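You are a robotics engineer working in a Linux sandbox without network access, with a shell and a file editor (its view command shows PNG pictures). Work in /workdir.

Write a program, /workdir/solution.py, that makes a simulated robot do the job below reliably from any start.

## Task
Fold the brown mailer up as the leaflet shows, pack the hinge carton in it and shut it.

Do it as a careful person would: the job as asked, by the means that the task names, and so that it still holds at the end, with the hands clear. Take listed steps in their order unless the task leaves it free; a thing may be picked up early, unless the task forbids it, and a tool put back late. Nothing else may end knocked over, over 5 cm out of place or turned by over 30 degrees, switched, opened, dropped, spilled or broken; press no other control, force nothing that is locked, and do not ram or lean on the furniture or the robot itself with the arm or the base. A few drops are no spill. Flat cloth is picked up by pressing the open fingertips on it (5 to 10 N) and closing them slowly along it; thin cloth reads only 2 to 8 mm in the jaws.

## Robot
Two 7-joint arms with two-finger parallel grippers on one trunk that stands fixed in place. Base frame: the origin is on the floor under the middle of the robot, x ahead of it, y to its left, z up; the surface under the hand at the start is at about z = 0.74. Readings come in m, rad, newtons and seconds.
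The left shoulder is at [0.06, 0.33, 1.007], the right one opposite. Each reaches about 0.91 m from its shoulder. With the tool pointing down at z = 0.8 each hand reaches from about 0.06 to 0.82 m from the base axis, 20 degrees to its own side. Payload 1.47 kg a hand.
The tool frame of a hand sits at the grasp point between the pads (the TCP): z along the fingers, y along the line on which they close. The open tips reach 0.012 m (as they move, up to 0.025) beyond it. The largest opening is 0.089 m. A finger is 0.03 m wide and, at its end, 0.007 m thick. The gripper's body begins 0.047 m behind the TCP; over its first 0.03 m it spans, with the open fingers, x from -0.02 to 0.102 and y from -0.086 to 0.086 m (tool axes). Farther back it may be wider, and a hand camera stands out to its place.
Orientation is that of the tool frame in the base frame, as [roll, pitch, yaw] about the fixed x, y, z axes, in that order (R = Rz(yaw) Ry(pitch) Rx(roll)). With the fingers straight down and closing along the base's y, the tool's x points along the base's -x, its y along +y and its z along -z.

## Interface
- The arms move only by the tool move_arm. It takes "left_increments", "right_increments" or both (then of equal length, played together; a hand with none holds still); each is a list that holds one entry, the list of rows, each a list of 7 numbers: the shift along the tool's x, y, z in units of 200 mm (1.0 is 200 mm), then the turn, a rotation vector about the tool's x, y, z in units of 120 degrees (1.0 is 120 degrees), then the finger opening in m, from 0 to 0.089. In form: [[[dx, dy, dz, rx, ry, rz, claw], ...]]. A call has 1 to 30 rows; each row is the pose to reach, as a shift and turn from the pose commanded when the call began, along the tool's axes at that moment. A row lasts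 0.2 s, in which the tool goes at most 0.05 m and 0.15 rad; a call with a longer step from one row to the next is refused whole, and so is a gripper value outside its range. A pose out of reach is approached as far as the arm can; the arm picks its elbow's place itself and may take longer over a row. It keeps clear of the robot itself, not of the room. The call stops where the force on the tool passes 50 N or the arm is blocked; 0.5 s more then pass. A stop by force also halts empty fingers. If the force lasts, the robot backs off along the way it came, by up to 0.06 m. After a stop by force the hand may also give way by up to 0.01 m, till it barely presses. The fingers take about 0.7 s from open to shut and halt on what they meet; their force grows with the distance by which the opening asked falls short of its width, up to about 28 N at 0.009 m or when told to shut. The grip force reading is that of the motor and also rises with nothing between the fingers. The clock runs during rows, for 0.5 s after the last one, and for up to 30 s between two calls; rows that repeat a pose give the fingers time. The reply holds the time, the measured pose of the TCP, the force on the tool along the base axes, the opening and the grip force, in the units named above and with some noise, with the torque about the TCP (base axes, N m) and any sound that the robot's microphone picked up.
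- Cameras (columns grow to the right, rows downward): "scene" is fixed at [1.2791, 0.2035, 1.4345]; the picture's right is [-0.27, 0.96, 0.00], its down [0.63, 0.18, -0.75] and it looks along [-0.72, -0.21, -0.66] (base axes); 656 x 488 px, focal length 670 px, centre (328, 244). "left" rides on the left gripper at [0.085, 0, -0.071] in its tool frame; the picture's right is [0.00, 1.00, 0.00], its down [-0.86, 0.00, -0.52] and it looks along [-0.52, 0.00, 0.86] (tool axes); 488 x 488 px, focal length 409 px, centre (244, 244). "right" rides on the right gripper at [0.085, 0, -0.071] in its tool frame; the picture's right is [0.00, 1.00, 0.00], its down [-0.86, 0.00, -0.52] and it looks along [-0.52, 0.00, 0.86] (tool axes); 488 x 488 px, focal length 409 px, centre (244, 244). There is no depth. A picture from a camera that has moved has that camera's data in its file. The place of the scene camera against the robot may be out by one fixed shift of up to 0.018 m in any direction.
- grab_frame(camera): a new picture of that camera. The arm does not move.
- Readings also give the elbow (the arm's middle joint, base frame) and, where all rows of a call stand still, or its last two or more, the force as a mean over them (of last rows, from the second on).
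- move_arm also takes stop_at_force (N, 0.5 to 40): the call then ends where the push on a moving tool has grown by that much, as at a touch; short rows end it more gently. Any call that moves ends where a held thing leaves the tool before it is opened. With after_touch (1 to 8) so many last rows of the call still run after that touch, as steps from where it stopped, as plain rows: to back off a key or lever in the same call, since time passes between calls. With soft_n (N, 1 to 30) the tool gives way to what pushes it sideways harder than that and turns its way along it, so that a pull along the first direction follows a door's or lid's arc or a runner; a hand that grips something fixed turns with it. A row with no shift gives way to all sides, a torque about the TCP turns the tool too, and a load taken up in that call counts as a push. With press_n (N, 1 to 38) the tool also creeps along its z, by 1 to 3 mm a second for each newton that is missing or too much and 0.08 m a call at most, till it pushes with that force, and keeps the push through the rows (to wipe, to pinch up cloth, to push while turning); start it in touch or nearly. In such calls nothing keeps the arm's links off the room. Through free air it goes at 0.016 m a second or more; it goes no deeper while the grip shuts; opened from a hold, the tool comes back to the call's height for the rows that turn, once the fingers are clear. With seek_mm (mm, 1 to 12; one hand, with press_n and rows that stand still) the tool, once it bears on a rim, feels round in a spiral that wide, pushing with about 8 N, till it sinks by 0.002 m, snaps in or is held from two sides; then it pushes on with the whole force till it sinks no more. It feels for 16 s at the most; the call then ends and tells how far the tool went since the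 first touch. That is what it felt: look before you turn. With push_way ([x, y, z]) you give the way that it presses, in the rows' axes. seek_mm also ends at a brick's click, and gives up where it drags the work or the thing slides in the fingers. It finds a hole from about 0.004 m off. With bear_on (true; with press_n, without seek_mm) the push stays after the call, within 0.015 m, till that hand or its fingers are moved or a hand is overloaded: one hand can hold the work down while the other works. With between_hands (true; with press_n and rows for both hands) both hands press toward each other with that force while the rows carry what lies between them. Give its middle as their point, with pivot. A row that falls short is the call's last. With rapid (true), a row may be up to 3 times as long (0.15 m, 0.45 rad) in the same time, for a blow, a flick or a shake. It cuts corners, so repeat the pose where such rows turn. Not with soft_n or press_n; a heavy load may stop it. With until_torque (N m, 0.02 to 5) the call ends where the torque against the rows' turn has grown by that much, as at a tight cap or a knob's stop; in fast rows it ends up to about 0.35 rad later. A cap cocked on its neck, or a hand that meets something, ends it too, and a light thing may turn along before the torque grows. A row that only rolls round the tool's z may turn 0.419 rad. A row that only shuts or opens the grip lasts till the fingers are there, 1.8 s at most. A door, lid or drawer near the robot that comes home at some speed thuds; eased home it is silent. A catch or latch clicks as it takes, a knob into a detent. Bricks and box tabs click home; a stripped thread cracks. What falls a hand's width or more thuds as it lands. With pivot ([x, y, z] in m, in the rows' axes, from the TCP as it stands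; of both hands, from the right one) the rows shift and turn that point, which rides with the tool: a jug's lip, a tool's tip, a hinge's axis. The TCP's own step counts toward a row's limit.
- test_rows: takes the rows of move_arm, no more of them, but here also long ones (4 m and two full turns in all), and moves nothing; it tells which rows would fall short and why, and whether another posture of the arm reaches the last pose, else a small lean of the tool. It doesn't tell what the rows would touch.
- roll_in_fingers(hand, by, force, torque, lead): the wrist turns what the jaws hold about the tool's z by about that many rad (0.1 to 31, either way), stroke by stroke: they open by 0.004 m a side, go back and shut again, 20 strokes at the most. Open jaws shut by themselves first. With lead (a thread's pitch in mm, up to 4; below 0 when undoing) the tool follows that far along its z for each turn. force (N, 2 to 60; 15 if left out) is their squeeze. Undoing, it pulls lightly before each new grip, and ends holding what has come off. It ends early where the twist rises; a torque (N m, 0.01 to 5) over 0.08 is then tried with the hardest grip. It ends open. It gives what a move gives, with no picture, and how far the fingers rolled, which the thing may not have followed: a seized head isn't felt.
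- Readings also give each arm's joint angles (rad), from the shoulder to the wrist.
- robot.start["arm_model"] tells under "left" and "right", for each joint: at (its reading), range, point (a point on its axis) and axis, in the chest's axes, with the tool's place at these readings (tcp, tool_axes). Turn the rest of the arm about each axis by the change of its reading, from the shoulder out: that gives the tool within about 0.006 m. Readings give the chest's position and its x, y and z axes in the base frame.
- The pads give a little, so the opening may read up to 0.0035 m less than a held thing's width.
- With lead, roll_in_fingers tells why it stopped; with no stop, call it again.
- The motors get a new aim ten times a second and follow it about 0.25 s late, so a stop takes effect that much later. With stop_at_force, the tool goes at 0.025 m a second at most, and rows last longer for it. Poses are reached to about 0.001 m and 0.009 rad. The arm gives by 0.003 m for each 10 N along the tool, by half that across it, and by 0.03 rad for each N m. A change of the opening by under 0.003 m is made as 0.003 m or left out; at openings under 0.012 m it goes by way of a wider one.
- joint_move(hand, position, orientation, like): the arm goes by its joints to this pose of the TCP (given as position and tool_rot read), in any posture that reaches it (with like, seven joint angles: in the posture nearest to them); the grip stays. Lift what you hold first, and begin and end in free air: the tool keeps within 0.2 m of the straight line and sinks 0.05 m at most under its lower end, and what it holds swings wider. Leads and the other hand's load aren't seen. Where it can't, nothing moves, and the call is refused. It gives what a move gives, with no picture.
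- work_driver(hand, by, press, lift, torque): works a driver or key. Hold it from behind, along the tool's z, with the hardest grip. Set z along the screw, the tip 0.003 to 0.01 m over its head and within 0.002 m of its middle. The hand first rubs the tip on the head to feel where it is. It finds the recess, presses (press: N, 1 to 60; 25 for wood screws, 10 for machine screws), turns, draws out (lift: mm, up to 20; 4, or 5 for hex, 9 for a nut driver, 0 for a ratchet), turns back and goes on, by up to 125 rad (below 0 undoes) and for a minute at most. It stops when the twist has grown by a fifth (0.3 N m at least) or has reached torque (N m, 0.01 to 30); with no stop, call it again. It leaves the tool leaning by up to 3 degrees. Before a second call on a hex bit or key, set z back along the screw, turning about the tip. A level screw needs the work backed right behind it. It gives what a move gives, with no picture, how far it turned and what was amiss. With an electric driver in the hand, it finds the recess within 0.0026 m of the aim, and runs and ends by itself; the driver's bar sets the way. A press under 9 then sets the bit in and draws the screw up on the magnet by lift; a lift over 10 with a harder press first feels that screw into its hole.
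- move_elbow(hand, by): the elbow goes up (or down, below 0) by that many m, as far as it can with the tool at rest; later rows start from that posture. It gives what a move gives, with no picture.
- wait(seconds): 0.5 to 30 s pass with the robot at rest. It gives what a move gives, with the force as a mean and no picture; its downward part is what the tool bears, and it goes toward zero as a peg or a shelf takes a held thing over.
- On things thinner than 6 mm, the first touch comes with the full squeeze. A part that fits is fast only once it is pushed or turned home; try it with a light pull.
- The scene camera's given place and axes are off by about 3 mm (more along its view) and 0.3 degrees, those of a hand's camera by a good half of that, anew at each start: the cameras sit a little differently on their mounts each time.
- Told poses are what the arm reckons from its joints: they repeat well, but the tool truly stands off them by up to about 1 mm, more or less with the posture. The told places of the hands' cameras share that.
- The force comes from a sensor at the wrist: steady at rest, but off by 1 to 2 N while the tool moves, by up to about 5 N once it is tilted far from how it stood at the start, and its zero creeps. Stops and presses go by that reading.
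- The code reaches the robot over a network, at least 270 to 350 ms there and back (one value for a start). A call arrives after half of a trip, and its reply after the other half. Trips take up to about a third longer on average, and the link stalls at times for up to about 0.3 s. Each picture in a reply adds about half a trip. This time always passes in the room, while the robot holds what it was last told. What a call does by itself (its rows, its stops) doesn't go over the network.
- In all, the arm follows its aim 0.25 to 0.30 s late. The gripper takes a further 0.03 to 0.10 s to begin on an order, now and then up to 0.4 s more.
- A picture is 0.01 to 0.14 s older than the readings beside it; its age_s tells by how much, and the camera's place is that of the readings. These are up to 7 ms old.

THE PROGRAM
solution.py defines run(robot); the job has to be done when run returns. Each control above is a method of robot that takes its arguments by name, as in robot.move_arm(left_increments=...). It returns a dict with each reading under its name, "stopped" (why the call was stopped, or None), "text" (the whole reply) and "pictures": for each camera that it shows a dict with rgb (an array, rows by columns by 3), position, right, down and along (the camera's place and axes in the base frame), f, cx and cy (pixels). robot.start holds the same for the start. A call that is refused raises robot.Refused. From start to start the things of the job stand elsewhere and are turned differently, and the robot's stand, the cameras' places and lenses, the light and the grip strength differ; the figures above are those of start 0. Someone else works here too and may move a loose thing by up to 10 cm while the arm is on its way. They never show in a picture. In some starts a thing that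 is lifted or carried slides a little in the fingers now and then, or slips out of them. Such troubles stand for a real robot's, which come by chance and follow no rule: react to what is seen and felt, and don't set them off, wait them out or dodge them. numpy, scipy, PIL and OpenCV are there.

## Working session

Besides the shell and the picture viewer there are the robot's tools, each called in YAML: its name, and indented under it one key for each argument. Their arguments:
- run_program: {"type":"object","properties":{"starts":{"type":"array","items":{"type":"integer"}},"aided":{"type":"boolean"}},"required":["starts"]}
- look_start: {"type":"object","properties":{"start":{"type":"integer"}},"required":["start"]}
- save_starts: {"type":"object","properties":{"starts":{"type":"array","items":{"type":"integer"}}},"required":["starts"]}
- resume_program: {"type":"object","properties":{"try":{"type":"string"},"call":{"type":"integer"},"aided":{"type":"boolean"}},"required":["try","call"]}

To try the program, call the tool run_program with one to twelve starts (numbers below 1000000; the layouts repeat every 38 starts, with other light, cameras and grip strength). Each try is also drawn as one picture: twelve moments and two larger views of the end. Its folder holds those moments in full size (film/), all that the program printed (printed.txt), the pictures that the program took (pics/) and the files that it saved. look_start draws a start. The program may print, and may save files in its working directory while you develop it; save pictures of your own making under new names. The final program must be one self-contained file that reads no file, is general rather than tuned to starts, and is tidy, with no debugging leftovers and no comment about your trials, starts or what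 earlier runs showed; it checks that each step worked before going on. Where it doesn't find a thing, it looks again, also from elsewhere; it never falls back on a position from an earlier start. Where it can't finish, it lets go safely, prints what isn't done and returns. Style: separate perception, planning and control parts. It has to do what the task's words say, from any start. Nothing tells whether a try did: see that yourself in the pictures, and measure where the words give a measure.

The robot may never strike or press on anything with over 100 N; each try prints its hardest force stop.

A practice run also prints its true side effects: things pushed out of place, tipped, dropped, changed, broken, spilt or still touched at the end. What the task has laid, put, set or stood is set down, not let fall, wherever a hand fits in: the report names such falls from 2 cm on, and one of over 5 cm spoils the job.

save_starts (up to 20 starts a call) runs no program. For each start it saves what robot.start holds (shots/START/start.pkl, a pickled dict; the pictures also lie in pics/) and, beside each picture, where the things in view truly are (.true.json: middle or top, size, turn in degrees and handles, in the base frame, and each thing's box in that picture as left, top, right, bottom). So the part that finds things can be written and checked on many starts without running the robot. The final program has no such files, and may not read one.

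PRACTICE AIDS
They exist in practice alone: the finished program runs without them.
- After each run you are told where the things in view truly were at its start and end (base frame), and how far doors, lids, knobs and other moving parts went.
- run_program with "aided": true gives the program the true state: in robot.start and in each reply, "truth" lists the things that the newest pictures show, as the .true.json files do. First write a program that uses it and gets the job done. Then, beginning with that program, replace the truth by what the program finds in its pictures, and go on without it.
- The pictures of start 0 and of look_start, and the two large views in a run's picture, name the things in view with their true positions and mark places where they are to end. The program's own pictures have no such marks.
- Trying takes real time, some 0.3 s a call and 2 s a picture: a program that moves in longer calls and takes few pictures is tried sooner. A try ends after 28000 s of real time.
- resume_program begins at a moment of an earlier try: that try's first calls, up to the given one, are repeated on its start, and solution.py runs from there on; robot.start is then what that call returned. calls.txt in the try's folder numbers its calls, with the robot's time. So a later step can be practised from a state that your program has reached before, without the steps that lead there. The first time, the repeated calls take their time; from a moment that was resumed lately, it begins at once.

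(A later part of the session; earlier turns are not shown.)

```bash
cd /workdir && cat mk.sh && wc -l src/* dev/* && cat src/a_geom.py src/b_model.py
```

```text
#!/bin/sh
cd /workdir; cat src/[a-y]_*.py dev/aid.py dev/ops.py dev/$1.py > solution.py; python -c "import solution"
   84 src/a_geom.py
   82 src/b_model.py
  152 src/c_arm.py
   36 dev/aid.py
   13 dev/c1.py
   13 dev/c2.py
   10 dev/c3.py
    7 dev/c4.py
   77 dev/chk.py
   12 dev/e1.py
    8 dev/e10.py
   28 dev/e2.py
   29 dev/e3.py
   11 dev/e4.py
   10 dev/e5.py
   10 dev/e6.py
   19 dev/e7.py
    8 dev/e8.py
    6 dev/e9.py
  114 dev/lib0.py
   14 dev/mont.py
  158 dev/ops.py
   23 dev/rect.py
   18 dev/rect2.py
    9 dev/t1.py
   12 dev/t2.py
  963 total
import cv2
import numpy as np
from scipy.spatial.transform import Rotation

# ----------------------------------------------------------------------------------------------
# Geometry. Lengths are in mm and angles in degrees; a pose is a 4 x 4 matrix.
# ----------------------------------------------------------------------------------------------

X, Y, Z = np.eye(3)


def sin(angle):
    return np.sin(np.radians(angle))


def cos(angle):
    return np.cos(np.radians(angle))


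def wrap(angle, period=360.0):
    return (angle + period / 2) % period - period / 2


def unit(vector):
    vector = np.asarray(vector, float)
    return vector / np.linalg.norm(vector)


def pose(rotation=None, position=(0, 0, 0)):
    result = np.eye(4)
    if rotation is not None:
        result[:3, :3] = rotation
    result[:3, 3] = position
    return result


def shift(vector):
    return pose(None, vector)


def turn(axis, angle, about=(0, 0, 0)):
    """The motion that turns things by `angle` about the line along the unit `axis` through `about`."""
    x, y, z = axis
    cross = np.array([[0, -z, y], [z, 0, -x], [-y, x, 0]], float)
    rotation = np.eye(3) + sin(angle) * cross + (1 - cos(angle)) * cross @ cross
    return pose(rotation, np.asarray(about, float) - rotation @ about)


def inverse(frame):
    return pose(frame[:3, :3].T, -frame[:3, :3].T @ frame[:3, 3])


def apply(frame, points):
    return np.asarray(points, float) @ frame[:3, :3].T + frame[:3, 3]


def axes(z, x):
    """The rotation whose z axis is along `z` and whose x axis is as near to `x` as can be."""
    z = unit(z)
    x = unit(np.asarray(x, float) - z * (z @ x))
    return np.column_stack([x, np.cross(z, x), z])


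def rotation_vector(rotation):
    return Rotation.from_matrix(rotation).as_rotvec()


def blend(first, second, share):
    spin = rotation_vector(first[:3, :3].T @ second[:3, :3])
    return pose(first[:3, :3] @ Rotation.from_rotvec(spin * share).as_matrix(),
                first[:3, 3] + share * (second[:3, 3] - first[:3, 3]))


def steps(first, last, step):
    """Evenly spaced values from `first` to `last`, both included, at most `step` apart."""
    return np.linspace(first, last, max(2, int(np.ceil(abs(last - first) / step)) + 1))


def heading(vector):
    return np.degrees(np.arctan2(vector[1], vector[0]))


def bearing(angle):
    return np.array([cos(angle), sin(angle), 0.0])


# ----------------------------------------------------------------------------------------------
# The mailer. Its frame lies on the table under the middle of its floor: x runs along the floor,
# y points to the front wall and z up. The two ends are called +1 and -1 after the sign of x.
# ----------------------------------------------------------------------------------------------

TABLE = 740.0
CARD = 3.0
HALF_LENGTH, HALF_WIDTH, WALL = 88.3, 51.5, 51.0
EAR_HINGE, EAR = 84.7, 47.3
TOP_HINGE, INNER_HINGE, SIDE_END = 139.5, 146.0, 194.0
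LID_HINGE, TUCK_HINGE, TUCK_END = -102.5, -202.0, -246.0
WING_HINGE, WING = 77.0, 41.0


def _mirrored(half):
    return half + [(-x, y) for x, y in half[::-1]]


def _panels():
    """Name -> (parent, point on the crease, way from the crease into the panel, outline) in the flat blank."""
    panels = {
        'floor': (None, None, None, _mirrored([(HALF_LENGTH, -HALF_WIDTH), (HALF_LENGTH, HALF_WIDTH)])),
        'front': ('floor', (0, HALF_WIDTH), Y,
                  _mirrored([(86, HALF_WIDTH), (86, 102.3), (11, 102.3), (8, 94.5), (3, 91.7)])),
        'back': ('floor', (0, -HALF_WIDTH), -Y, _mirrored([(86, LID_HINGE), (86, -HALF_WIDTH)])),
        'lid': ('back', (0, LID_HINGE), -Y, _mirrored([(WING_HINGE, TUCK_HINGE), (WING_HINGE, LID_HINGE)])),
        'tuck': ('lid', (0, TUCK_HINGE), -Y,
                 _mirrored([(54, TUCK_END), (63, -243.6), (69.6, -237), (72, -228), (72, TUCK_HINGE)])),
    }
    ear = [(EAR_HINGE, 53.5), (127, 53.5), (132, 58), (132, 84), (107, 99.5), (EAR_HINGE, 99.5)]
    wing = [(WING_HINGE, -195), (118, -179), (118, -145), (114.9, -129.3), (106, -116), (92.7, -107.1),
            (WING_HINGE, -104)]
    for end in (1, -1):
        def place(points, side=1):
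            return [(end * x, side * y) for x, y in points]

        def strip(near, far, half_near, half_far):
            return place([(near, -half_near), (far, -half_far), (far, half_far), (near, half_near)])

        panels['front ear', end] = ('front', (end * EAR_HINGE, 0), end * X, place(ear))
        panels['back ear', end] = ('back', (end * EAR_HINGE, 0), end * X, place(ear, -1))
        panels['wing', end] = ('lid', (end * WING_HINGE, 0), end * X, place(wing))
        panels['outer', end] = ('floor', (end * HALF_LENGTH, 0), end * X, strip(HALF_LENGTH, TOP_HINGE, 52, 52))
        panels['top', end] = (('outer', end), (end * TOP_HINGE, 0), end * X, strip(TOP_HINGE, INNER_HINGE, 52, 52))
        panels['inner', end] = (('top', end), (end * INNER_HINGE, 0), end * X, strip(INNER_HINGE, SIDE_END, 48, 45))
    return panels


PANELS = _panels()


def crease(name, angle):
    """The motion of a panel against its parent when their crease is folded by `angle`."""
    _, point, way, _ = PANELS[name]
    return turn(np.cross(way, Z), angle, (*point, CARD / 2))


class Mailer:
    """Where the mailer stands and how far each of its creases is folded."""

    def __init__(self, x, y, yaw, angles=None):
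        self.x, self.y, self.yaw = x, y, yaw
        self.angles = {name: 0.0 for name in PANELS if name != 'floor'} | dict(angles or {})

    def copy(self, angles=None):
        return Mailer(self.x, self.y, self.yaw, self.angles | dict(angles or {}))

    @property
    def frame(self):
        return shift((self.x, self.y, TABLE)) @ turn(Z, self.yaw)

    def panel(self, name, angle=None):
        """Takes points of the flat blank to where they are on this panel, in the mailer's frame."""
        if name == 'floor':
            return np.eye(4)
        return self.panel(PANELS[name][0]) @ crease(name, self.angles[name] if angle is None else angle)

    def outline(self, name, level=CARD / 2):
        flat = np.array([(x, y, level) for x, y in PANELS[name][3]])
        return apply(self.frame @ self.panel(name), flat)
```

```bash
cd /workdir && cat src/c_arm.py dev/aid.py
```

```text
# ----------------------------------------------------------------------------------------------
# The arms. A stop is a pose of the TCP with an opening of the fingers.
# ----------------------------------------------------------------------------------------------

HANDS = ('left', 'right')
PAD = 7.0
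WIDE = 88.0


def finger_reach(opening):
    """How far the fingertips stand out beyond the TCP."""
    return np.sqrt(55.0 ** 2 - (opening / 2 - 9.0) ** 2) - 31.5


def stop(point, z, x, opening=0.0, spot=(0, 0, 0)):
    """The stop that puts `spot` (tool axes, from the middle between the fingertips) at `point`."""
    rotation = axes(z, x)
    return pose(rotation, point - rotation @ (np.asarray(spot, float) + finger_reach(opening) * Z)), opening


def moved(motion, stops):
    return [(motion @ frame, opening) for frame, opening in stops]


def rows_through(begin, stops, stride=45.0, swing=8.0):
    """Stops close enough to be rows; a stop that repeats the last one is kept as a pause."""
    rows = []
    for end in stops:
        way = np.linalg.norm(end[0][:3, 3] - begin[0][:3, 3])
        angle = np.degrees(np.linalg.norm(rotation_vector(begin[0][:3, :3].T @ end[0][:3, :3])))
        count = max(1, int(np.ceil(max(way / stride, angle / swing) - 1e-6)))
        rows += [(blend(begin[0], end[0], k / count), begin[1] + (end[1] - begin[1]) * k / count)
                 for k in range(1, count + 1)]
        begin = end
    return rows


class Kinematics:
    def __init__(self, start, hand):
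        model = start['arm_model'][hand]
        chest = pose(np.array(start['chest axes']).T, 1000 * np.array(start['chest position']))
        self.home = np.array(model['at'])
        self.limits = np.array(model['range'])
        self.points = apply(chest, 1000 * np.array(model['point']))
        self.axes = np.array([unit(chest[:3, :3] @ axis) for axis in model['axis']])
        tool = np.array(model['tool_axes'])
        self.tool = chest @ pose(axes(tool[2], tool[0]), 1000 * np.array(model['tcp']))
        self.shoulder = self.points[0]

    def forward(self, joints):
        """The tool's pose, and a point on each joint's axis with that axis."""
        motion, points, directions = np.eye(4), [], []
        for point, axis, change in zip(self.points, self.axes, np.degrees(joints - self.home)):
            points.append(apply(motion, point))
            directions.append(motion[:3, :3] @ axis)
            motion = motion @ turn(axis, change, point)
        return motion @ self.tool, np.array(points), np.array(directions)

    def solve(self, target, joints, wish=None, rounds=40):
        """Joints near the given ones for a pose, drawn toward `wish`, and the miss in mm."""
        pull = np.array([0.15, 0, 0.5, 0, 0.15, 0, 0])
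        for done in range(rounds):
            tool, points, directions = self.forward(joints)
            jacobian = np.vstack([np.cross(directions, tool[:3, 3] - points).T, 300 * directions.T])
            miss = np.concatenate([target[:3, 3] - tool[:3, 3],
                                   300 * rotation_vector(target[:3, :3] @ tool[:3, :3].T)])
            back = jacobian.T @ np.linalg.inv(jacobian @ jacobian.T + 10 * np.eye(6))
            change = back @ miss
            if wish is not None and done < rounds - 8:
                change += (np.eye(7) - back @ jacobian) @ ((wish - joints) * pull)
            size = abs(change).max()
            if size < 1e-3:
                break
            joints = np.clip(joints + change * min(1, 0.4 / size), self.limits[:, 0] + 0.05, self.limits[:, 1] - 0.05)
        return joints, np.linalg.norm(miss)

    def posture(self, target):
        """Joints for a pose with the elbow up and the wrist as little twisted as can be, and the miss."""
        toward = np.radians(heading(target[:3, 3] - self.shoulder)) * self.axes[0, 2]
        found = []
        for roll in (-2.2, 0.0, 2.2):
            wish = np.array([toward, 0.2, 0, 1.3, 0, 1.1, roll])
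            found.append(self.solve(target, wish, wish))
        return min(found, key=lambda one: one[1] + abs(one[0][2]) + 0.3 * abs(one[0][4]))


class Arms:
    """Sends the arms along stops and keeps track of what they were last told and what they read."""

    def __init__(self, robot):
        self.robot = robot
        self.reply = robot.start
        self.kinematics = {hand: Kinematics(robot.start, hand) for hand in HANDS}
        self.told = {hand: (self.tool(hand), min(WIDE, self.opening(hand))) for hand in HANDS}

    def tool(self, hand):
        rotation = Rotation.from_euler('xyz', self.reply[hand + '_tool_rot']).as_matrix()
        return pose(rotation, 1000 * np.array(self.reply[hand + '_position']))

    def opening(self, hand):
        return 1000 * self.reply[hand + '_opening']

    def force(self, hand):
        return np.array(self.reply[hand + '_contact_force'])

    def joints(self, hand):
        return np.array(self.reply[hand + '_joint angles'])

    def play(self, rows, **options):
        """Plays rows of one hand or both ({hand: rows}); False where the robot stopped early."""
        count = max(len(some) for some in rows.values())
        rows = {hand: some + some[-1:] * (count - len(some)) for hand, some in rows.items()}
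        for first in range(0, count, 30):
            part = {hand: some[first:first + 30] for hand, some in rows.items()}
            increments = {hand + '_increments': [[self._row(hand, *row) for row in some]]
                          for hand, some in part.items()}
            self.reply = self.robot.move_arm(**increments, **options)
            for hand, some in part.items():
                self.told[hand] = (self.tool(hand), some[-1][1]) if self.reply['stopped'] else some[-1]
            if self.reply['stopped']:
                return False
        return True

    def _row(self, hand, frame, opening):
        step = inverse(self.told[hand][0]) @ frame
        spin = np.degrees(rotation_vector(step[:3, :3]))
        return [float(value) for value in (*step[:3, 3] / 200, *spin / 120, opening / 1000)]

    def move(self, hand, stops, stride=45.0, swing=8.0, **options):
        return self.play({hand: rows_through(self.told[hand], stops, stride, swing)}, **options)

    def jump(self, hand, frame):
        """Goes by the joints to a pose, with the elbow up."""
        joints, _ = self.kinematics[hand].posture(frame)
        self.reply = self.robot.joint_move(
            hand=hand, position=(frame[:3, 3] / 1000).tolist(), like=joints.tolist(),
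            orientation=Rotation.from_matrix(frame[:3, :3]).as_euler('xyz').tolist())
        self.told[hand] = (self.tool(hand) if self.reply['stopped'] else frame, self.told[hand][1])

    def bear(self, hand, force, way=-Z):
        """Leans on what the fingers touch, and keeps leaning on it while the other hand works."""
        frame, opening = self.told[hand]
        done = self.play({hand: [(frame, opening)] * 8}, press_n=force, bear_on=True,
                         push_way=(frame[:3, :3].T @ way).tolist())
        self.told[hand] = (self.tool(hand), opening)
        return done

    def settle(self, hand):
        """Takes the read pose for the told one; for a free hand after a call that has moved it by itself."""
        self.told[hand] = (self.tool(hand), self.told[hand][1])


# ---------------- practice helpers
import pickle, json
np.set_printoptions(precision=1,suppress=True,linewidth=200)
TN={'front wall':'front','back wall':'back','lid':'lid','tuck flap':'tuck'}
for e_,w_ in ((1,'left'),(-1,'right')):
    for a_,b_ in (('front ear','front ear'),('back ear','back ear'),('outer wall','outer'),('wall top','top'),('inner wall','inner'),('lid wing','wing')): TN[w_+' '+a_]=(b_,e_)
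def short(n): return n if isinstance(n,str) else ''.join(w[0] for w in n[0].split())+('+' if n[1]>0 else '-')
def from_truth(things,old=None):
    T={t['name'].replace('brown mailer ',''):t for t in things}
    m=old.copy() if old else Mailer(0,0,0)
    for k,t in T.items():
        if k in TN: m.angles[TN[k]]=t['now']
    if 'brown mailer' in T:
        t=T['brown mailer']; m.x,m.y,m.yaw=t['centre'][0]*1000,t['centre'][1]*1000,wrap(t['yaw']+180); m.tilt=t['tilt']
    else: m.tilt=None
    m.T=T
    return m
class Aid:
    def __init__(s,robot,start=None):
        if 'arm_model' not in robot.start:
            s0=pickle.load(open('/workdir/shots/%d/start.pkl'%start,'rb')); robot.start['arm_model']=s0['arm_model']
        s.r=robot; s.a=Arms(robot); s.m=None
    def see(s,tag='',cams=('scene',),quiet=False):
        th=[]
        for c in cams: th+=s.r.grab_frame(camera=c).get('truth',[])
        s.m=m=from_truth(th,s.m)
        if not quiet: print(tag,'t=%.0f'%s.a.reply['clock'],'(%.0f %.0f %.0f t%s)'%(m.x,m.y,m.yaw,m.tilt),' '.join('%s=%.0f'%(short(k),v) for k,v in m.angles.items() if abs(v)>1))
        return m
    def st(s,h,m=None):
        m=m or s.m; I=inverse(m.frame); T=s.a.tool(h); g=s.a.opening(h)
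        txt=s.a.reply['text']; extra=''
        for w in ('short','click','thud','crack'):
            if w in txt: extra+=' ['+txt[max(0,txt.find(w)-50):txt.find(w)+50].replace('\n',' ')+']'
        return '%s tip%s F%s g%.0f'%(h[0],apply(I@T,(0,0,finger_reach(g))),I[:3,:3]@s.a.force(h),g)+(' STOP '+s.a.reply['stopped'][:60] if s.a.reply['stopped'] else '')+extra
```

```bash
cd /workdir && cat dev/ops.py dev/chk.py dev/c4.py
```

```text
def leaning(toward, lean):
    """tool z for a tool whose top leans by `lean` toward the horizontal way `toward`"""
    return -cos(lean)*Z - sin(lean)*unit(toward)
def blade(point, way, lean, flip):
    """closed fingers, flat side facing -way, top leaning toward +way; leading lower edge at point"""
    x=flip*np.cross(way,Z)
    R=axes(leaning(way,lean),x); side=-np.sign(R[:,1]@way)
    return stop(np.asarray(point,float),R[:,2],x,0.0,(0,side*PAD,0))
def tip_of(a,h,m,way=None):
    T=inverse(m.frame)@a.tool(h); s=0 if way is None else -np.sign(T[:3,1]@way)*PAD
    return apply(T,(0,s,finger_reach(a.told[h][1])))
def pin(D,h,m,point,toward,lean,x,force,g=0.0):
    a=D.a; z=leaning(toward,lean)
    S=lambda d:moved(m.frame,[stop(np.array(point,float)+d*Z,z,x,g)])[0]
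    a.jump(h,S(150)[0]); a.move(h,[S(20),S(8+10*sin(lean))]); a.bear(h,force); print('pin',D.st(h,m))
def unpin(D,h,up=120,out=(0,0,0)):
    a=D.a; T,g=a.told[h]; a.move(h,[(shift(30*Z)@T,g),(shift(up*Z+np.array(out))@T,g)]); a.settle(h)
def touch_edge(D,h,m,way,side,reach,flip,force):
    a=D.a
    S=lambda r,z:moved(m.frame,[blade(way*r+side+z*Z,way,0,flip)])[0]
    a.jump(h,S(reach+12,150)[0]); a.move(h,[S(reach+12,20),S(reach+12,6),S(reach+11,-1)])
    f0=a.force(h); print('down',D.st(h,m))
    r=reach-force/2.0
    for k in range(3):
        a.move(h,[S(r,-1)],stride=4)
        f=(m.frame[:3,:3]@way)@(a.force(h)-f0); edge=tip_of(a,h,m,way)@way
        print('touch %.1f %.1f %.1f'%(r,edge,f),D.st(h,m))
        if abs(f-force)<0.2*force: break
        r-=np.clip((force-f)/1.8,-4,5)
    return edge,edge-r,f
def fold_front(D,w,m,flip,tops=(138,)):
    a=D.a; U=30*X
    edge,give,f=touch_edge(D,w,m,Y,U,102.3,flip,13)
    root=edge-50.8; soft=give/f
    def S(y,z,lean): return moved(m.frame,[blade(U+Y*(root+y)+Z*z,Y,lean,flip)])[0]
    def P(th,r,lean,lead=0): return S(r*cos(th+lead)+1.5*sin(th),1.5+r*sin(th+lead)-1.5*cos(th),lean)
    path=[S(50.8*cos(t)-give*np.interp(t,[0,25,40],[1,1,0.8]),-1+50.8*sin(t),0) for t in steps(0,39,3)]
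    a.move(w,path); print(D.st(w,m)); D.see('F39')
    a.move(w,[P(t,44,np.interp(t,[42,62],[0,45]),4) for t in steps(42,62,2.5)]); print(D.st(w,m)); D.see('F62')
    cur=64
    for top in tops:
        path=[P(t,43,45,3.5) for t in steps(cur,top,4)]
        a.move(w,path+path[-1:]); print(D.st(w,m)); D.see('Ftop')
        path=[P(t,43,45) for t in steps(top,60,8)]; cur=60
        a.move(w,path); D.see('Frest')
    a.move(w,[(shift(100*Z)@path[-1][0],0)])
def grip_wall(D,h,m,u,lean,x,low=15,toward=None):
    a=D.a; z=leaning(X*np.sign(u) if toward is None else toward,lean)
    S=lambda d,g:moved(m.frame,[(shift(-d*z)@stop(np.array([u,HALF_WIDTH,low]),z,x,3)[0],g)])[0]
    a.jump(h,S(130,40)[0]); a.move(h,[S(120,40),S(80,40),S(50,40),S(0,40)]); print('around',D.st(h,m))
    a.move(h,[S(0,g) for g in (30,20,10,0,0,0)]); print('grip',D.st(h,m))
def carry(D,h,m,goal):
    a=D.a; T,g=a.told[h]; rel=inverse(m.frame)@T; path=[]
    dy=wrap(goal.yaw-m.yaw)
    for t in steps(0,1,0.04):
        s=min(1,t/0.5); r=max(0,(t-0.2)/0.8)
        path.append((Mailer(m.x+(goal.x-m.x)*s,m.y+(goal.y-m.y)*s,m.yaw+dy*r).frame@rel,g))
    a.move(h,path); print('carried',D.st(h,goal))
def let_go(D,h,g=36,back=130):
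    a=D.a; T,_=a.told[h]
    a.move(h,[(T,g)]*4+[(T@shift(-back*Z),g)]); a.settle(h)
def hook(point, way, lean, flip, g):
    """open fingers; the inner tip edge of the finger on the +way side at point"""
    x=flip*np.cross(way,Z)
    R=axes(leaning(way,lean),x); side=np.sign(R[:,1]@way)
    return stop(np.asarray(point,float),R[:,2],x,g,(0,side*g/2,0))
def hook_tip(a,h,m,way):
    T=inverse(m.frame)@a.tool(h); g=a.opening(h)
    return apply(T,(0,np.sign(T[:3,1]@way)*g/2,finger_reach(g)))
def chain_end(b):
    lid=np.interp(b,[0,17,35],[0,16,11]); tuck=0.27*lid
    m=Mailer(0,0,0,{'back':b,'lid':lid,'tuck':tuck})
    return apply(m.panel('tuck'),(0,TUCK_END,0)), b+lid+tuck
def tilt_floor(D,h,m,top=76,lag=22):
    a=D.a; T,g=a.told[h]; F=m.frame; rel=inverse(F)@T
    path=[(F@turn(X,t,(0,-HALF_WIDTH,1.5))@turn(X,-lag*t/top,(0,HALF_WIDTH,1.5))@rel,g) for t in steps(0,top,4)]
    a.move(h,path[:7]); print(D.st(h,m)); D.see('tilt24')
    a.move(h,path[7:]); print(D.st(h,m)); D.see('tilt')
    return path
def push_back(D,w,m,tops=(137,),U=-35,g=44):
    a=D.a; b0=m.angles['back']
    def P(b,out=0,load=1):
        lid=m.angles['lid']+load*np.interp(b-b0,[0,45],[0,8])
        c=m.copy({'back':b,'lid':lid,'tuck':0.27*lid}); e=apply(c.panel('tuck'),(U,TUCK_END,0)); d=b+1.27*lid
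        p=e+np.array([0,1-2.4-out,-20]) if d<90 else e-20*np.array([0,-cos(d),sin(d)])+Y
        return moved(m.frame,[hook(p,-Y,7,-1,g)])[0]
    s=P(b0,20); a.jump(w,shift(70*Z)@s[0]); a.move(w,[(shift(50*Z)@s[0],g),s])
    cur=b0
    for top in tops:
        a.move(w,[P(t) for t in steps(cur,top,4)]+[P(top)]); print(top,D.st(w,m),end=' '); D.see('')
        cur=top
    a.move(w,[P(t,0,0) for t in steps(cur,72,6)]+[P(72,12,0)]); D.see('back')
    a.move(w,[(shift((0,0,50))@a.told[w][0],g)]); D.see('free')
TIPPTS=np.array([(sx*(8+7*cos(t)),sy*PAD,-7+7*sin(t)) for sx in (1,-1) for sy in (1,-1) for t in steps(0,90,15)]+[(sx*8.5,sy*13,-8) for sx in (1,-1) for sy in (1,-1)])
def poke(point,normal,z,x):
    """closed fingers touching the face with this outward normal, their middle over point"""
    R=axes(z,x); depth=-(TIPPTS@(R.T@normal)).min()
    return stop(point+depth*normal,z,x)
def ear_stop(m,wall,end,phi,gap=0.0):
    side=1 if wall=='front' else -1
    sway=np.interp(phi,[0,20,60,90,120,157],[0,14,10,2,-3,-6]) if wall=='back' else 0
    W=m.panel(wall,m.angles[wall]+sway); out=end*X; inward=W[:3,2]; up=side*W[:3,1]
    hinge=apply(W,(end*EAR_HINGE,side*HALF_WIDTH,CARD/2))
    along=cos(phi)*out+sin(phi)*inward; normal=sin(phi)*out-cos(phi)*inward
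    if wall=='back':
        k=[0,60,90,120,157]
        z=-unit(Z+np.interp(phi,k,[0.72,0.72,0.68,0.5,0.3])*out+np.interp(phi,k,[-0.1,0.3,0.45,0.48,0.5])*Y); x=out
    else:
        z=-unit(up+np.interp(phi,[100,157],[0.45,0.3])*out); x=out
    return poke(hinge+np.interp(phi,[0,90,146],[33,31,33])*along+23*up+(CARD/2+gap)*normal,normal,z,x)
def wall_grip(end,g=3,u=42,lean=25):
    z=leaning(end*X,lean)
    return stop(np.array([end*u,HALF_WIDTH,18]),z,end*X,3)[0],g
def hold_wall(D,h,m,end):
    a=D.a; T=m.frame@wall_grip(end)[0]
    off=shift(m.frame[:3,1]*5)
    S=lambda d,g:(T@shift(-d*Z),g)
    a.jump(h,S(140,40)[0]); a.move(h,[S(130,44),S(90,44),(off@S(50,44)[0],44),(off@S(0,44)[0],44)])
    a.move(h,[S(0,g) for g in (30,20,10,0,0,0)]); print('hold',D.st(h,m))
def fold_ear(D,w,m,wall,end,tops=(146,),jump=True):
    a=D.a; p0=m.angles[wall+' ear',end]
    S=lambda p,gap=0:moved(m.frame,[ear_stop(m,wall,end,p,gap)])[0]
    s=S(p0,8); up=lambda s,d:(s[0]@shift(-d*Z),0)
    if jump: a.jump(w,up(s,120)[0])
    a.move(w,[up(s,100),up(s,60),s]); cur=p0
    for top in tops:
        a.move(w,[S(p) for p in steps(cur,top,7)]+[S(top)]); print(top,D.st(w,m),end=' '); D.see(''); cur=top
    s=S(75,4)
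    a.move(w,[S(p) for p in steps(cur,85,12)]+[s,up(s,100)]); D.see('free')
def jaw(point,way,lean,g,pad=False,x=Y):
    """open fingers closing along way; tip of the finger on the -way side at point (its back edge, or its pad edge)"""
    R=axes(leaning(way,lean),x); side=-np.sign(R[:,1]@way)
    return stop(np.asarray(point,float),R[:,2],x,g,(0,side*(g/2+(0 if pad else PAD)),0))
def jaw_tip(a,h,m,way):
    T=inverse(m.frame)@a.tool(h); g=a.opening(h)
    return apply(T,(0,-np.sign(T[:3,1]@way)*(g/2+PAD),finger_reach(g)))
def side_state(end,o,A=None,B=None):
    bend=np.interp(o,[0,16,35],[0,10.5,7.5])
    return {('outer',end):o,('top',end):bend if A is None else A,('inner',end):bend if B is None else B}
def side_lift(end,V=26,G=46,edge=SIDE_END,give=3.0):
    way=end*X; out=[]
    for o in list(steps(0,24,1.5))+list(steps(27,90,3.5)):
        ang=side_state(end,o); P=Mailer(0,0,0,ang).panel(('inner',end)); slope=sum(ang.values())
        back=np.interp(slope,[45,62,95],[0,5,10])
        p=apply(P,(end*(SIDE_END-back),V,0))+way*(edge-SIDE_END-give*np.interp(o,[0,30,60],[1,1,0.5]))-Z*np.interp(slope,[0,45,62],[1.5,1.5,0])
        out.append((jaw(p,way,np.interp(slope,[42,65,90,105],[0,42,42,35]),G),ang))
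    return out
def side_roll(end,V=26,G=46):
    way=end*X; out=[]
    for b in steps(22,180,7):
        ang=side_state(end,90,b/2,b/2); P=Mailer(0,0,0,ang).panel(('inner',end))
        r=np.interp(b,[20,90,140,180],[38,36,32,33]); lean=np.interp(b,[20,90,135,180],[35,25,14,0])
        p=apply(P,(end*(INNER_HINGE+r),np.interp(b,[20,90],[V,10]),0))
        R=axes(leaning(way,lean),Y); ty=R[:,1]*np.sign(R[:,1]@way)
        if b<90+lean: p=p+PAD*ty
        g=min(G,(HALF_LENGTH+CARD/2-p@way)/cos(lean))
        out.append((jaw(p,way,lean,g,True),ang))
    return out
import sys; sys.path.insert(0,'/workdir')
exec(''.join(open(f).read() for f in sorted(__import__('glob').glob('/workdir/src/[a-y]_*.py'))+['/workdir/dev/aid.py','/workdir/dev/ops.py']))
S0=pickle.load(open('/workdir/shots/24/start.pkl','rb')); KIN={h:Kinematics(S0,h) for h in HANDS}
def gboxes(g):
    e=finger_reach(g); B={}
    for s in (1,-1):
        def yb(a,b): return tuple(sorted((s*a,s*min(b,86))))
        B['pad%+d'%s]=((-15,15),yb(g/2,g/2+7),(e-39,e))
        B['rib%+d'%s]=((-8.5,8.5),yb(g/2+6,g/2+13),(e-45,e-8))
        B['linkA%+d'%s]=((-10,10),yb(g/2,g/2+22),(e-50,e-40))
        B['linkB%+d'%s]=((-10,10),yb(g/2,g/2+36),(e-60,e-50))
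        B['linkC%+d'%s]=((-10,10),yb(min(g/2,15),g/2+48),(e-78,e-60))
    B['body']=((-20,30),(-51,51),(-110,-47)); B['wrist']=((-40,40),(-42,42),(-280,-110)); B['black']=((-55,-20),(-18,18),(-120,-78))
    B['cam']=((75,112),(-21,21),(-97,-63)); B['brack']=((30,75),(-8,8),(-100,-82)); B['nub']=((-10,10),(-54,-40),(-170,-150))
    return {k:np.array(v,float) for k,v in B.items()}
def sdbox(P,b):
    d=np.abs(P-b.mean(1))-(b[:,1]-b[:,0])/2
    return np.linalg.norm(np.maximum(d,0),axis=1)+np.minimum(d.max(1),0)
_PP={}
def ppoints(n):
    if n not in _PP:
        o=np.array(PANELS[n][3],np.float32); lo,hi=o.min(0),o.max(0)
        G=np.array([(x,y) for x in steps(lo[0],hi[0],4) for y in steps(lo[1],hi[1],4) if cv2.pointPolygonTest(o,(float(x),float(y)),False)>=0])
        E=np.concatenate([np.linspace(p,q,int(np.linalg.norm(q-p)/2)+2) for p,q in zip(o,np.roll(o,1,0))])
        G=np.r_[G,E]; _PP[n]=np.c_[G,np.full(len(G),1.5)]
    return _PP[n]
def gpoints(st):
    out=[]
    for k,b in gboxes(st[1]).items():
        out.append(np.array(np.meshgrid(*[steps(lo,hi,10) for lo,hi in b])).reshape(3,-1).T)
    return apply(st[0],np.concatenate(out))
def capsules(h,q):
    T,P,A=KIN[h].forward(q); return [(P[1],P[3],55),(P[3],P[4],48),(P[4],apply(T,(0,0,-247)),45)]
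def cpoints(h,q): return np.concatenate([np.c_[np.linspace(a,b,12),np.full(12,r)] for a,b,r in capsules(h,q)])
def near(st,m,lim=8,skip=()):
    """gripper (base-frame stop) against card and table"""
    I=inverse(st[0]); out={}
    B=gboxes(st[1])
    for n in PANELS:
        if n in skip: continue
        P=apply(I@m.frame@m.panel(n),ppoints(n))
        for k,b in B.items():
            d=sdbox(P,b).min()-1.5
            if d<lim: out[k+'/'+short(n)]=d
    for k,b in B.items():
        d=apply(st[0],np.array(np.meshgrid(*b)).reshape(3,-1).T)[:,2].min()-TABLE
        if d<lim: out[k+'/table']=d
    return out
def leaf_dist(P,foot,xc):
    n=unit([0,1,0.62]); t=unit([0,-0.62,1]); Q=P-[xc,foot,TABLE]
    return sdbox(np.c_[Q[:,0],Q@n,Q@t],np.array([[-210,210],[-8,0],[0,312.]]))
def between(s1,s2):
    P=apply(inverse(s2[0]),gpoints(s1)); return min(sdbox(P,b).min() for b in gboxes(s2[1]).values())
def study(tag,h,seq,other=None,ycs=(-10,110,240),xc=410,yaw=90,gap=285,lim=6,skip=()):
    """seq: list of (box-frame stop, angles); other: box-frame stop of other hand"""
    worst={}
    for i,(st,ang) in enumerate(seq):
        m=Mailer(0,0,0,ang)
        for k,d in near(moved(m.frame,[st])[0],m,lim,skip).items():
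            if k not in worst or d<worst[k][0]: worst[k]=(d,i)
    print('==',tag,h,' '.join('%s:%.0f@%d'%(k,*v) for k,v in worst.items()))
    if other is not None: print('   grippers %.0f'%min(between(st,other) for st,_ in seq))
    oh='left' if h=='right' else 'right'
    for yc in ycs:
        F=Mailer(xc,yc,yaw).frame; q=None; miss=0; mar=9; reach=0; lf=1e9; aa=1e9; Q=[]
        if other is not None: qo,_=KIN[oh].posture(F@other[0]); so=(F@other[0],other[1]); Co=cpoints(oh,qo); Go=gpoints(so)
        for st,_ in seq:
            T=F@st[0]
            q,e=KIN[h].posture(T) if q is None else KIN[h].solve(T,q)
            miss=max(miss,e); Q.append(q); C=cpoints(h,q); G=gpoints((T,st[1]))
            reach=max(reach,np.linalg.norm(KIN[h].forward(q)[1][4]-KIN[h].shoulder))
            for lx in (540,650): lf=min(lf,(leaf_dist(C[:,:3],yc-gap,lx)-C[:,3]).min(),leaf_dist(G,yc-gap,lx).min())
            if other is not None:
                from scipy.spatial.distance import cdist
                aa=min(aa,(cdist(C[:,:3],Co[:,:3])-C[:,3:]-Co[:,3]).min(),(cdist(C[:,:3],Go)-C[:,3:]).min(),(cdist(Co[:,:3],G)-Co[:,3:]).min())
        Q=np.array(Q); L=KIN[h].limits; mg=np.minimum(Q-L[:,0],L[:,1]-Q).min(0)
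        print('   yc %d miss %.1f reach %.0f joint margin %.2f(j%d) min|q6| %.2f leaflet %.0f arms %.0f'%(yc,miss,reach,mg.min(),mg.argmin()+1,abs(Q[:,5]).min(),lf,min(aa,999)))
exec(open('/workdir/dev/chk.py').read())
for end,h,oh in ((-1,'right','left'),(1,'left','right')):
  hold=wall_grip(-end)
  base={'front':90,'back':80,('back ear',end):90,('front ear',end):90}
  seq=[(s,base|a) for s,a in side_lift(end)[::3]+side_roll(end)[::2]]
  study('side',h,seq,hold,ycs=(-10,80,160,240),lim=10)
for s,a in side_roll(-1): print(np.round(s[0][:3,3]),round(s[1]),end='; ')
```

```bash
cd /workdir && ls runs/ runs/022_start24 runs/022_start24/pics | head -80; cat dev/e10.py dev/e5.py dev/e8.py dev/e9.py
```

```text
runs/:
003_start24
004_start24
005_start24
006_start24
007_start24
008_start24
009_start24
010_start24
011_start24
012_start24
013_start24
014_start24
015_start24
016_start24
017_start24
018_start24
019_start24
020_start24
021_start24
022_start24

runs/022_start24:
calls.txt
film
film.png
pics
printed.txt
solution.py

runs/022_start24/pics:
085_scene.json
085_scene.png
091_scene.json
091_scene.png
096_scene.json
096_scene.png
098_scene.json
098_scene.png
100_scene.json
100_scene.png
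105_scene.json
105_scene.png
107_scene.json
107_scene.png
109_scene.json
109_scene.png
113_scene.json
113_scene.png
117_scene.json
117_scene.png
119_scene.json
119_scene.png
121_scene.json
121_scene.png
126_scene.json
126_scene.png
128_scene.json
128_scene.png
def run(robot):
    D=Aid(robot,24); a=D.a; m=D.see('start')
    a.move('left',[(shift((0,200,80))@a.told['left'][0],0)])
    for end,w,h in ((1,'left','right'),(-1,'right','left')):
        hold_wall(D,h,m,-end); m=D.see('held')
        fold_ear(D,w,m,'back',end,(90,157)); print(a.joints(w),a.reply[w+'_elbow'])
        fold_ear(D,w,m,'front',end,(157,))
        if end>0: let_go(D,h,30); m=D.see('end')
def run(robot):
    D=Aid(robot,24); a=D.a; m=D.see('start')
    pin(D,'right',m,(25,-15,0),-Y,20,-Y,26); m=D.see('pinned')
    fold_front(D,'left',m,1,(120,130,138,146,154))
    unpin(D,'right',200,(-100,-100,0))
    m=D.see('F')
    grip_wall(D,'left',m,30,0,X); D.see('gripped')
    goal=Mailer(410,-207+285,90)
    carry(D,'left',m,goal); D.see('carried')
    let_go(D,'left'); D.see('free')
def run(robot):
    D=Aid(robot,24); a=D.a; m=D.see('start'); a.told['left']=(a.told['left'][0],0)
    pin(D,'right',m,(-55,-75,0),(-1,-0.6,0),42,(0.6,-1,0),24); D.see('pinned')
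    path=tilt_floor(D,'left',m)
    a.move('left',path[::-2][:7]); D.see('part')
    unpin(D,'right',100,(0,-120,0))
    a.move('left',path[5::-1]); print(D.st('left',m)); D.see('down')
    let_go(D,'left'); m=D.see('free')
def run(robot):
    D=Aid(robot,24); a=D.a; m=D.see('start')
    a.move('left',[(shift((100,100,120))@a.told['left'][0],44)])
    pin(D,'right',m,(-122,10,0),-X,45,Y,18); m=D.see('pinned')
    push_back(D,'left',m,(60,90,120,137))
    unpin(D,'right',100,(0,-80,0)); D.see('end')
```

View /workdir/start0/pics/000_scene.png

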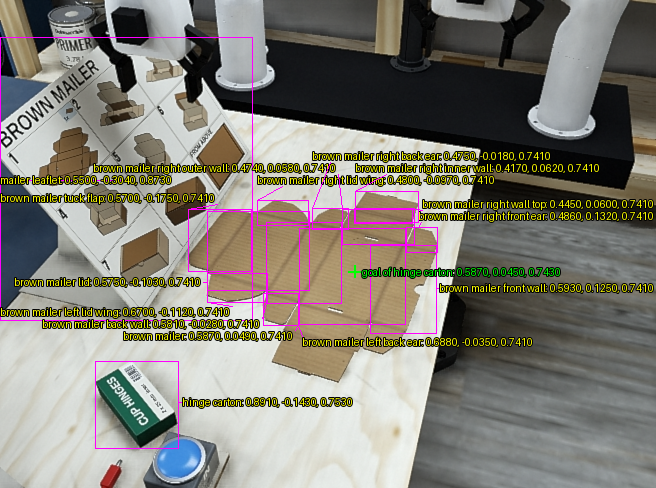

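View /workdir/runs/022_start24/pics/128_scene.png

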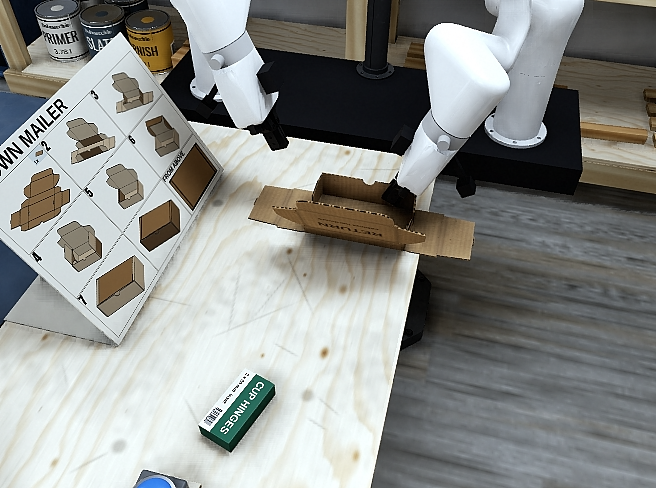

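```bash
cd /workdir && cat runs/022_start24/printed.txt; tail -8 runs/022_start24/calls.txt; python -c "
import pickle,numpy as np
s=pickle.load(open('shots/24/start.pkl','rb'))
for h in ('left','right'):
    m=s['arm_model'][h]
    print(h)
    for k,v in m.items(): print(k,np.round(np.array(v),3).tolist())
"
```

```text
start t=124 (410 78 90 t0) front=76 back=70 lid=1 tuck=2 be+=-1 fe-=-2 be-=-1
hold r tip[-42.  51.  18.] F[-0.6 -0.3  0.1] g3
held t=132 (410 78 90 t0) front=89 back=69 tuck=2 fe+=-2 be+=-1 fe-=-2 be-=-1
90 l tip[ 96.7 -29.3  33.9] F[ 1.2 -0.2  0.6] g0  t=141 (410 77 90 t0) front=89 back=83 tuck=2 fe+=-2 be+=97 fe-=-2 be-=-1
157 l tip[ 56.9 -44.8  30.7] F[0.2 0.3 0.4] g0  t=144 (410 77 90 t0) front=89 back=62 tuck=2 fe+=-2 be+=156 fe-=-2 be-=-1
free t=148 (410 78 90 t0) front=89 back=61 tuck=2 fe+=-2 be+=84 fe-=-2 be-=-1
[-0.3 -0.3  0.3  2.8  1.2  0.8  0.5] [0.0151, 0.297, 1.2989]
157 l tip[60.5 24.2 24.5] F[ 0.5 -0.7  0.1] g0  t=158 (410 78 90 t1) front=89 back=62 tuck=2 fe+=157 be+=84 fe-=-2 be-=-1
free t=162 (410 77 90 t1) front=89 back=62 tuck=2 fe+=84 be+=84 fe-=-2 be-=-1
end t=165 (410 77 90 t0) front=76 back=62 tuck=2 fe+=84 be+=84 fe-=-2 be-=-1
hold l tip[41.9 51.5 18. ] F[0.3 0.  0.6] g3
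held t=172 (410 78 90 t0) front=90 back=62 tuck=2 fe+=84 be+=84 fe-=-2 be-=-1
90 r tip[-96.1 -33.5  35.8] F[-1.3 -0.5 -0.6] g0  t=180 (410 78 90 t0) front=90 back=80 tuck=2 fe+=84 be+=84 fe-=-2 be-=101
157 r tip[-56.2 -49.9  30.7] F[-0.5  0.5  0.3] g0  t=184 (410 78 90 t0) front=89 back=58 tuck=2 fe+=84 be+=84 fe-=-2 be-=161
free t=188 (409 78 90 t0) front=90 back=58 tuck=2 fe+=84 be+=84 fe-=-2 be-=89
[ 0.3 -0.2  0.3  2.7  1.5  0.4  0.7] [0.0508, -0.317, 1.3041]
157 r tip[-60.5  23.7  24.4] F[-1.2 -0.6 -0.1] g0  t=198 (409 78 90 t0) front=90 back=58 tuck=2 fe+=84 be+=84 fe-=155 be-=89
free t=202 (410 78 90 t0) front=90 back=58 tuck=2 fe+=84 be+=84 fe-=83 be-=89
93 188.0 s move_arm
94 188.3 s grab_frame
95 190.7 s joint_move
96 192.4 s move_arm
97 198.3 s move_arm
98 198.6 s grab_frame
99 201.9 s move_arm
100 202.2 s grab_frame
left
at [1.547, -0.654, -0.927, 2.167, -0.514, 1.429, -2.328]
range [[-3.054, 3.054], [-2.025, 2.059], [-3.054, 3.054], [-0.052, 3.159], [-3.054, 3.054], [-1.658, 3.107], [-3.054, 3.054]]
point [[0.06, 0.33, 0.0], [0.06, 0.33, 0.0], [0.056, 0.508, 0.232], [0.098, 0.484, 0.252], [0.365, 0.257, 0.269], [0.365, 0.257, 0.269], [0.417, 0.202, 0.172]]
axis [[0.0, 0.0, -1.0], [1.0, 0.024, 0.0], [0.015, -0.609, -0.793], [0.585, 0.649, -0.487], [-0.679, 0.72, 0.143], [0.727, 0.686, 0.0], [0.002, -0.002, 1.0]]Traceback (most recent call last):
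    return bound(*args, **kwds)
numpy._core._exceptions._UFuncOutputCastingError: Cannot cast ufunc 'multiply' output from dtype('float64') to dtype('bool') with casting rule 'same_kind'

During handling of the above exception, another exception occurred:

Traceback (most recent call last):
  File "<string>", line 7, in <module>
    for k,v in m.items(): print(k,np.round(np.array(v),3).tolist())
                                  ~~~~~~~~^^^^^^^^^^^^^^^
numpy._core._exceptions._UFuncOutputCastingError: Cannot cast ufunc 'multiply' output from dtype('float64') to dtype('bool') with casting rule 'same_kind'
```

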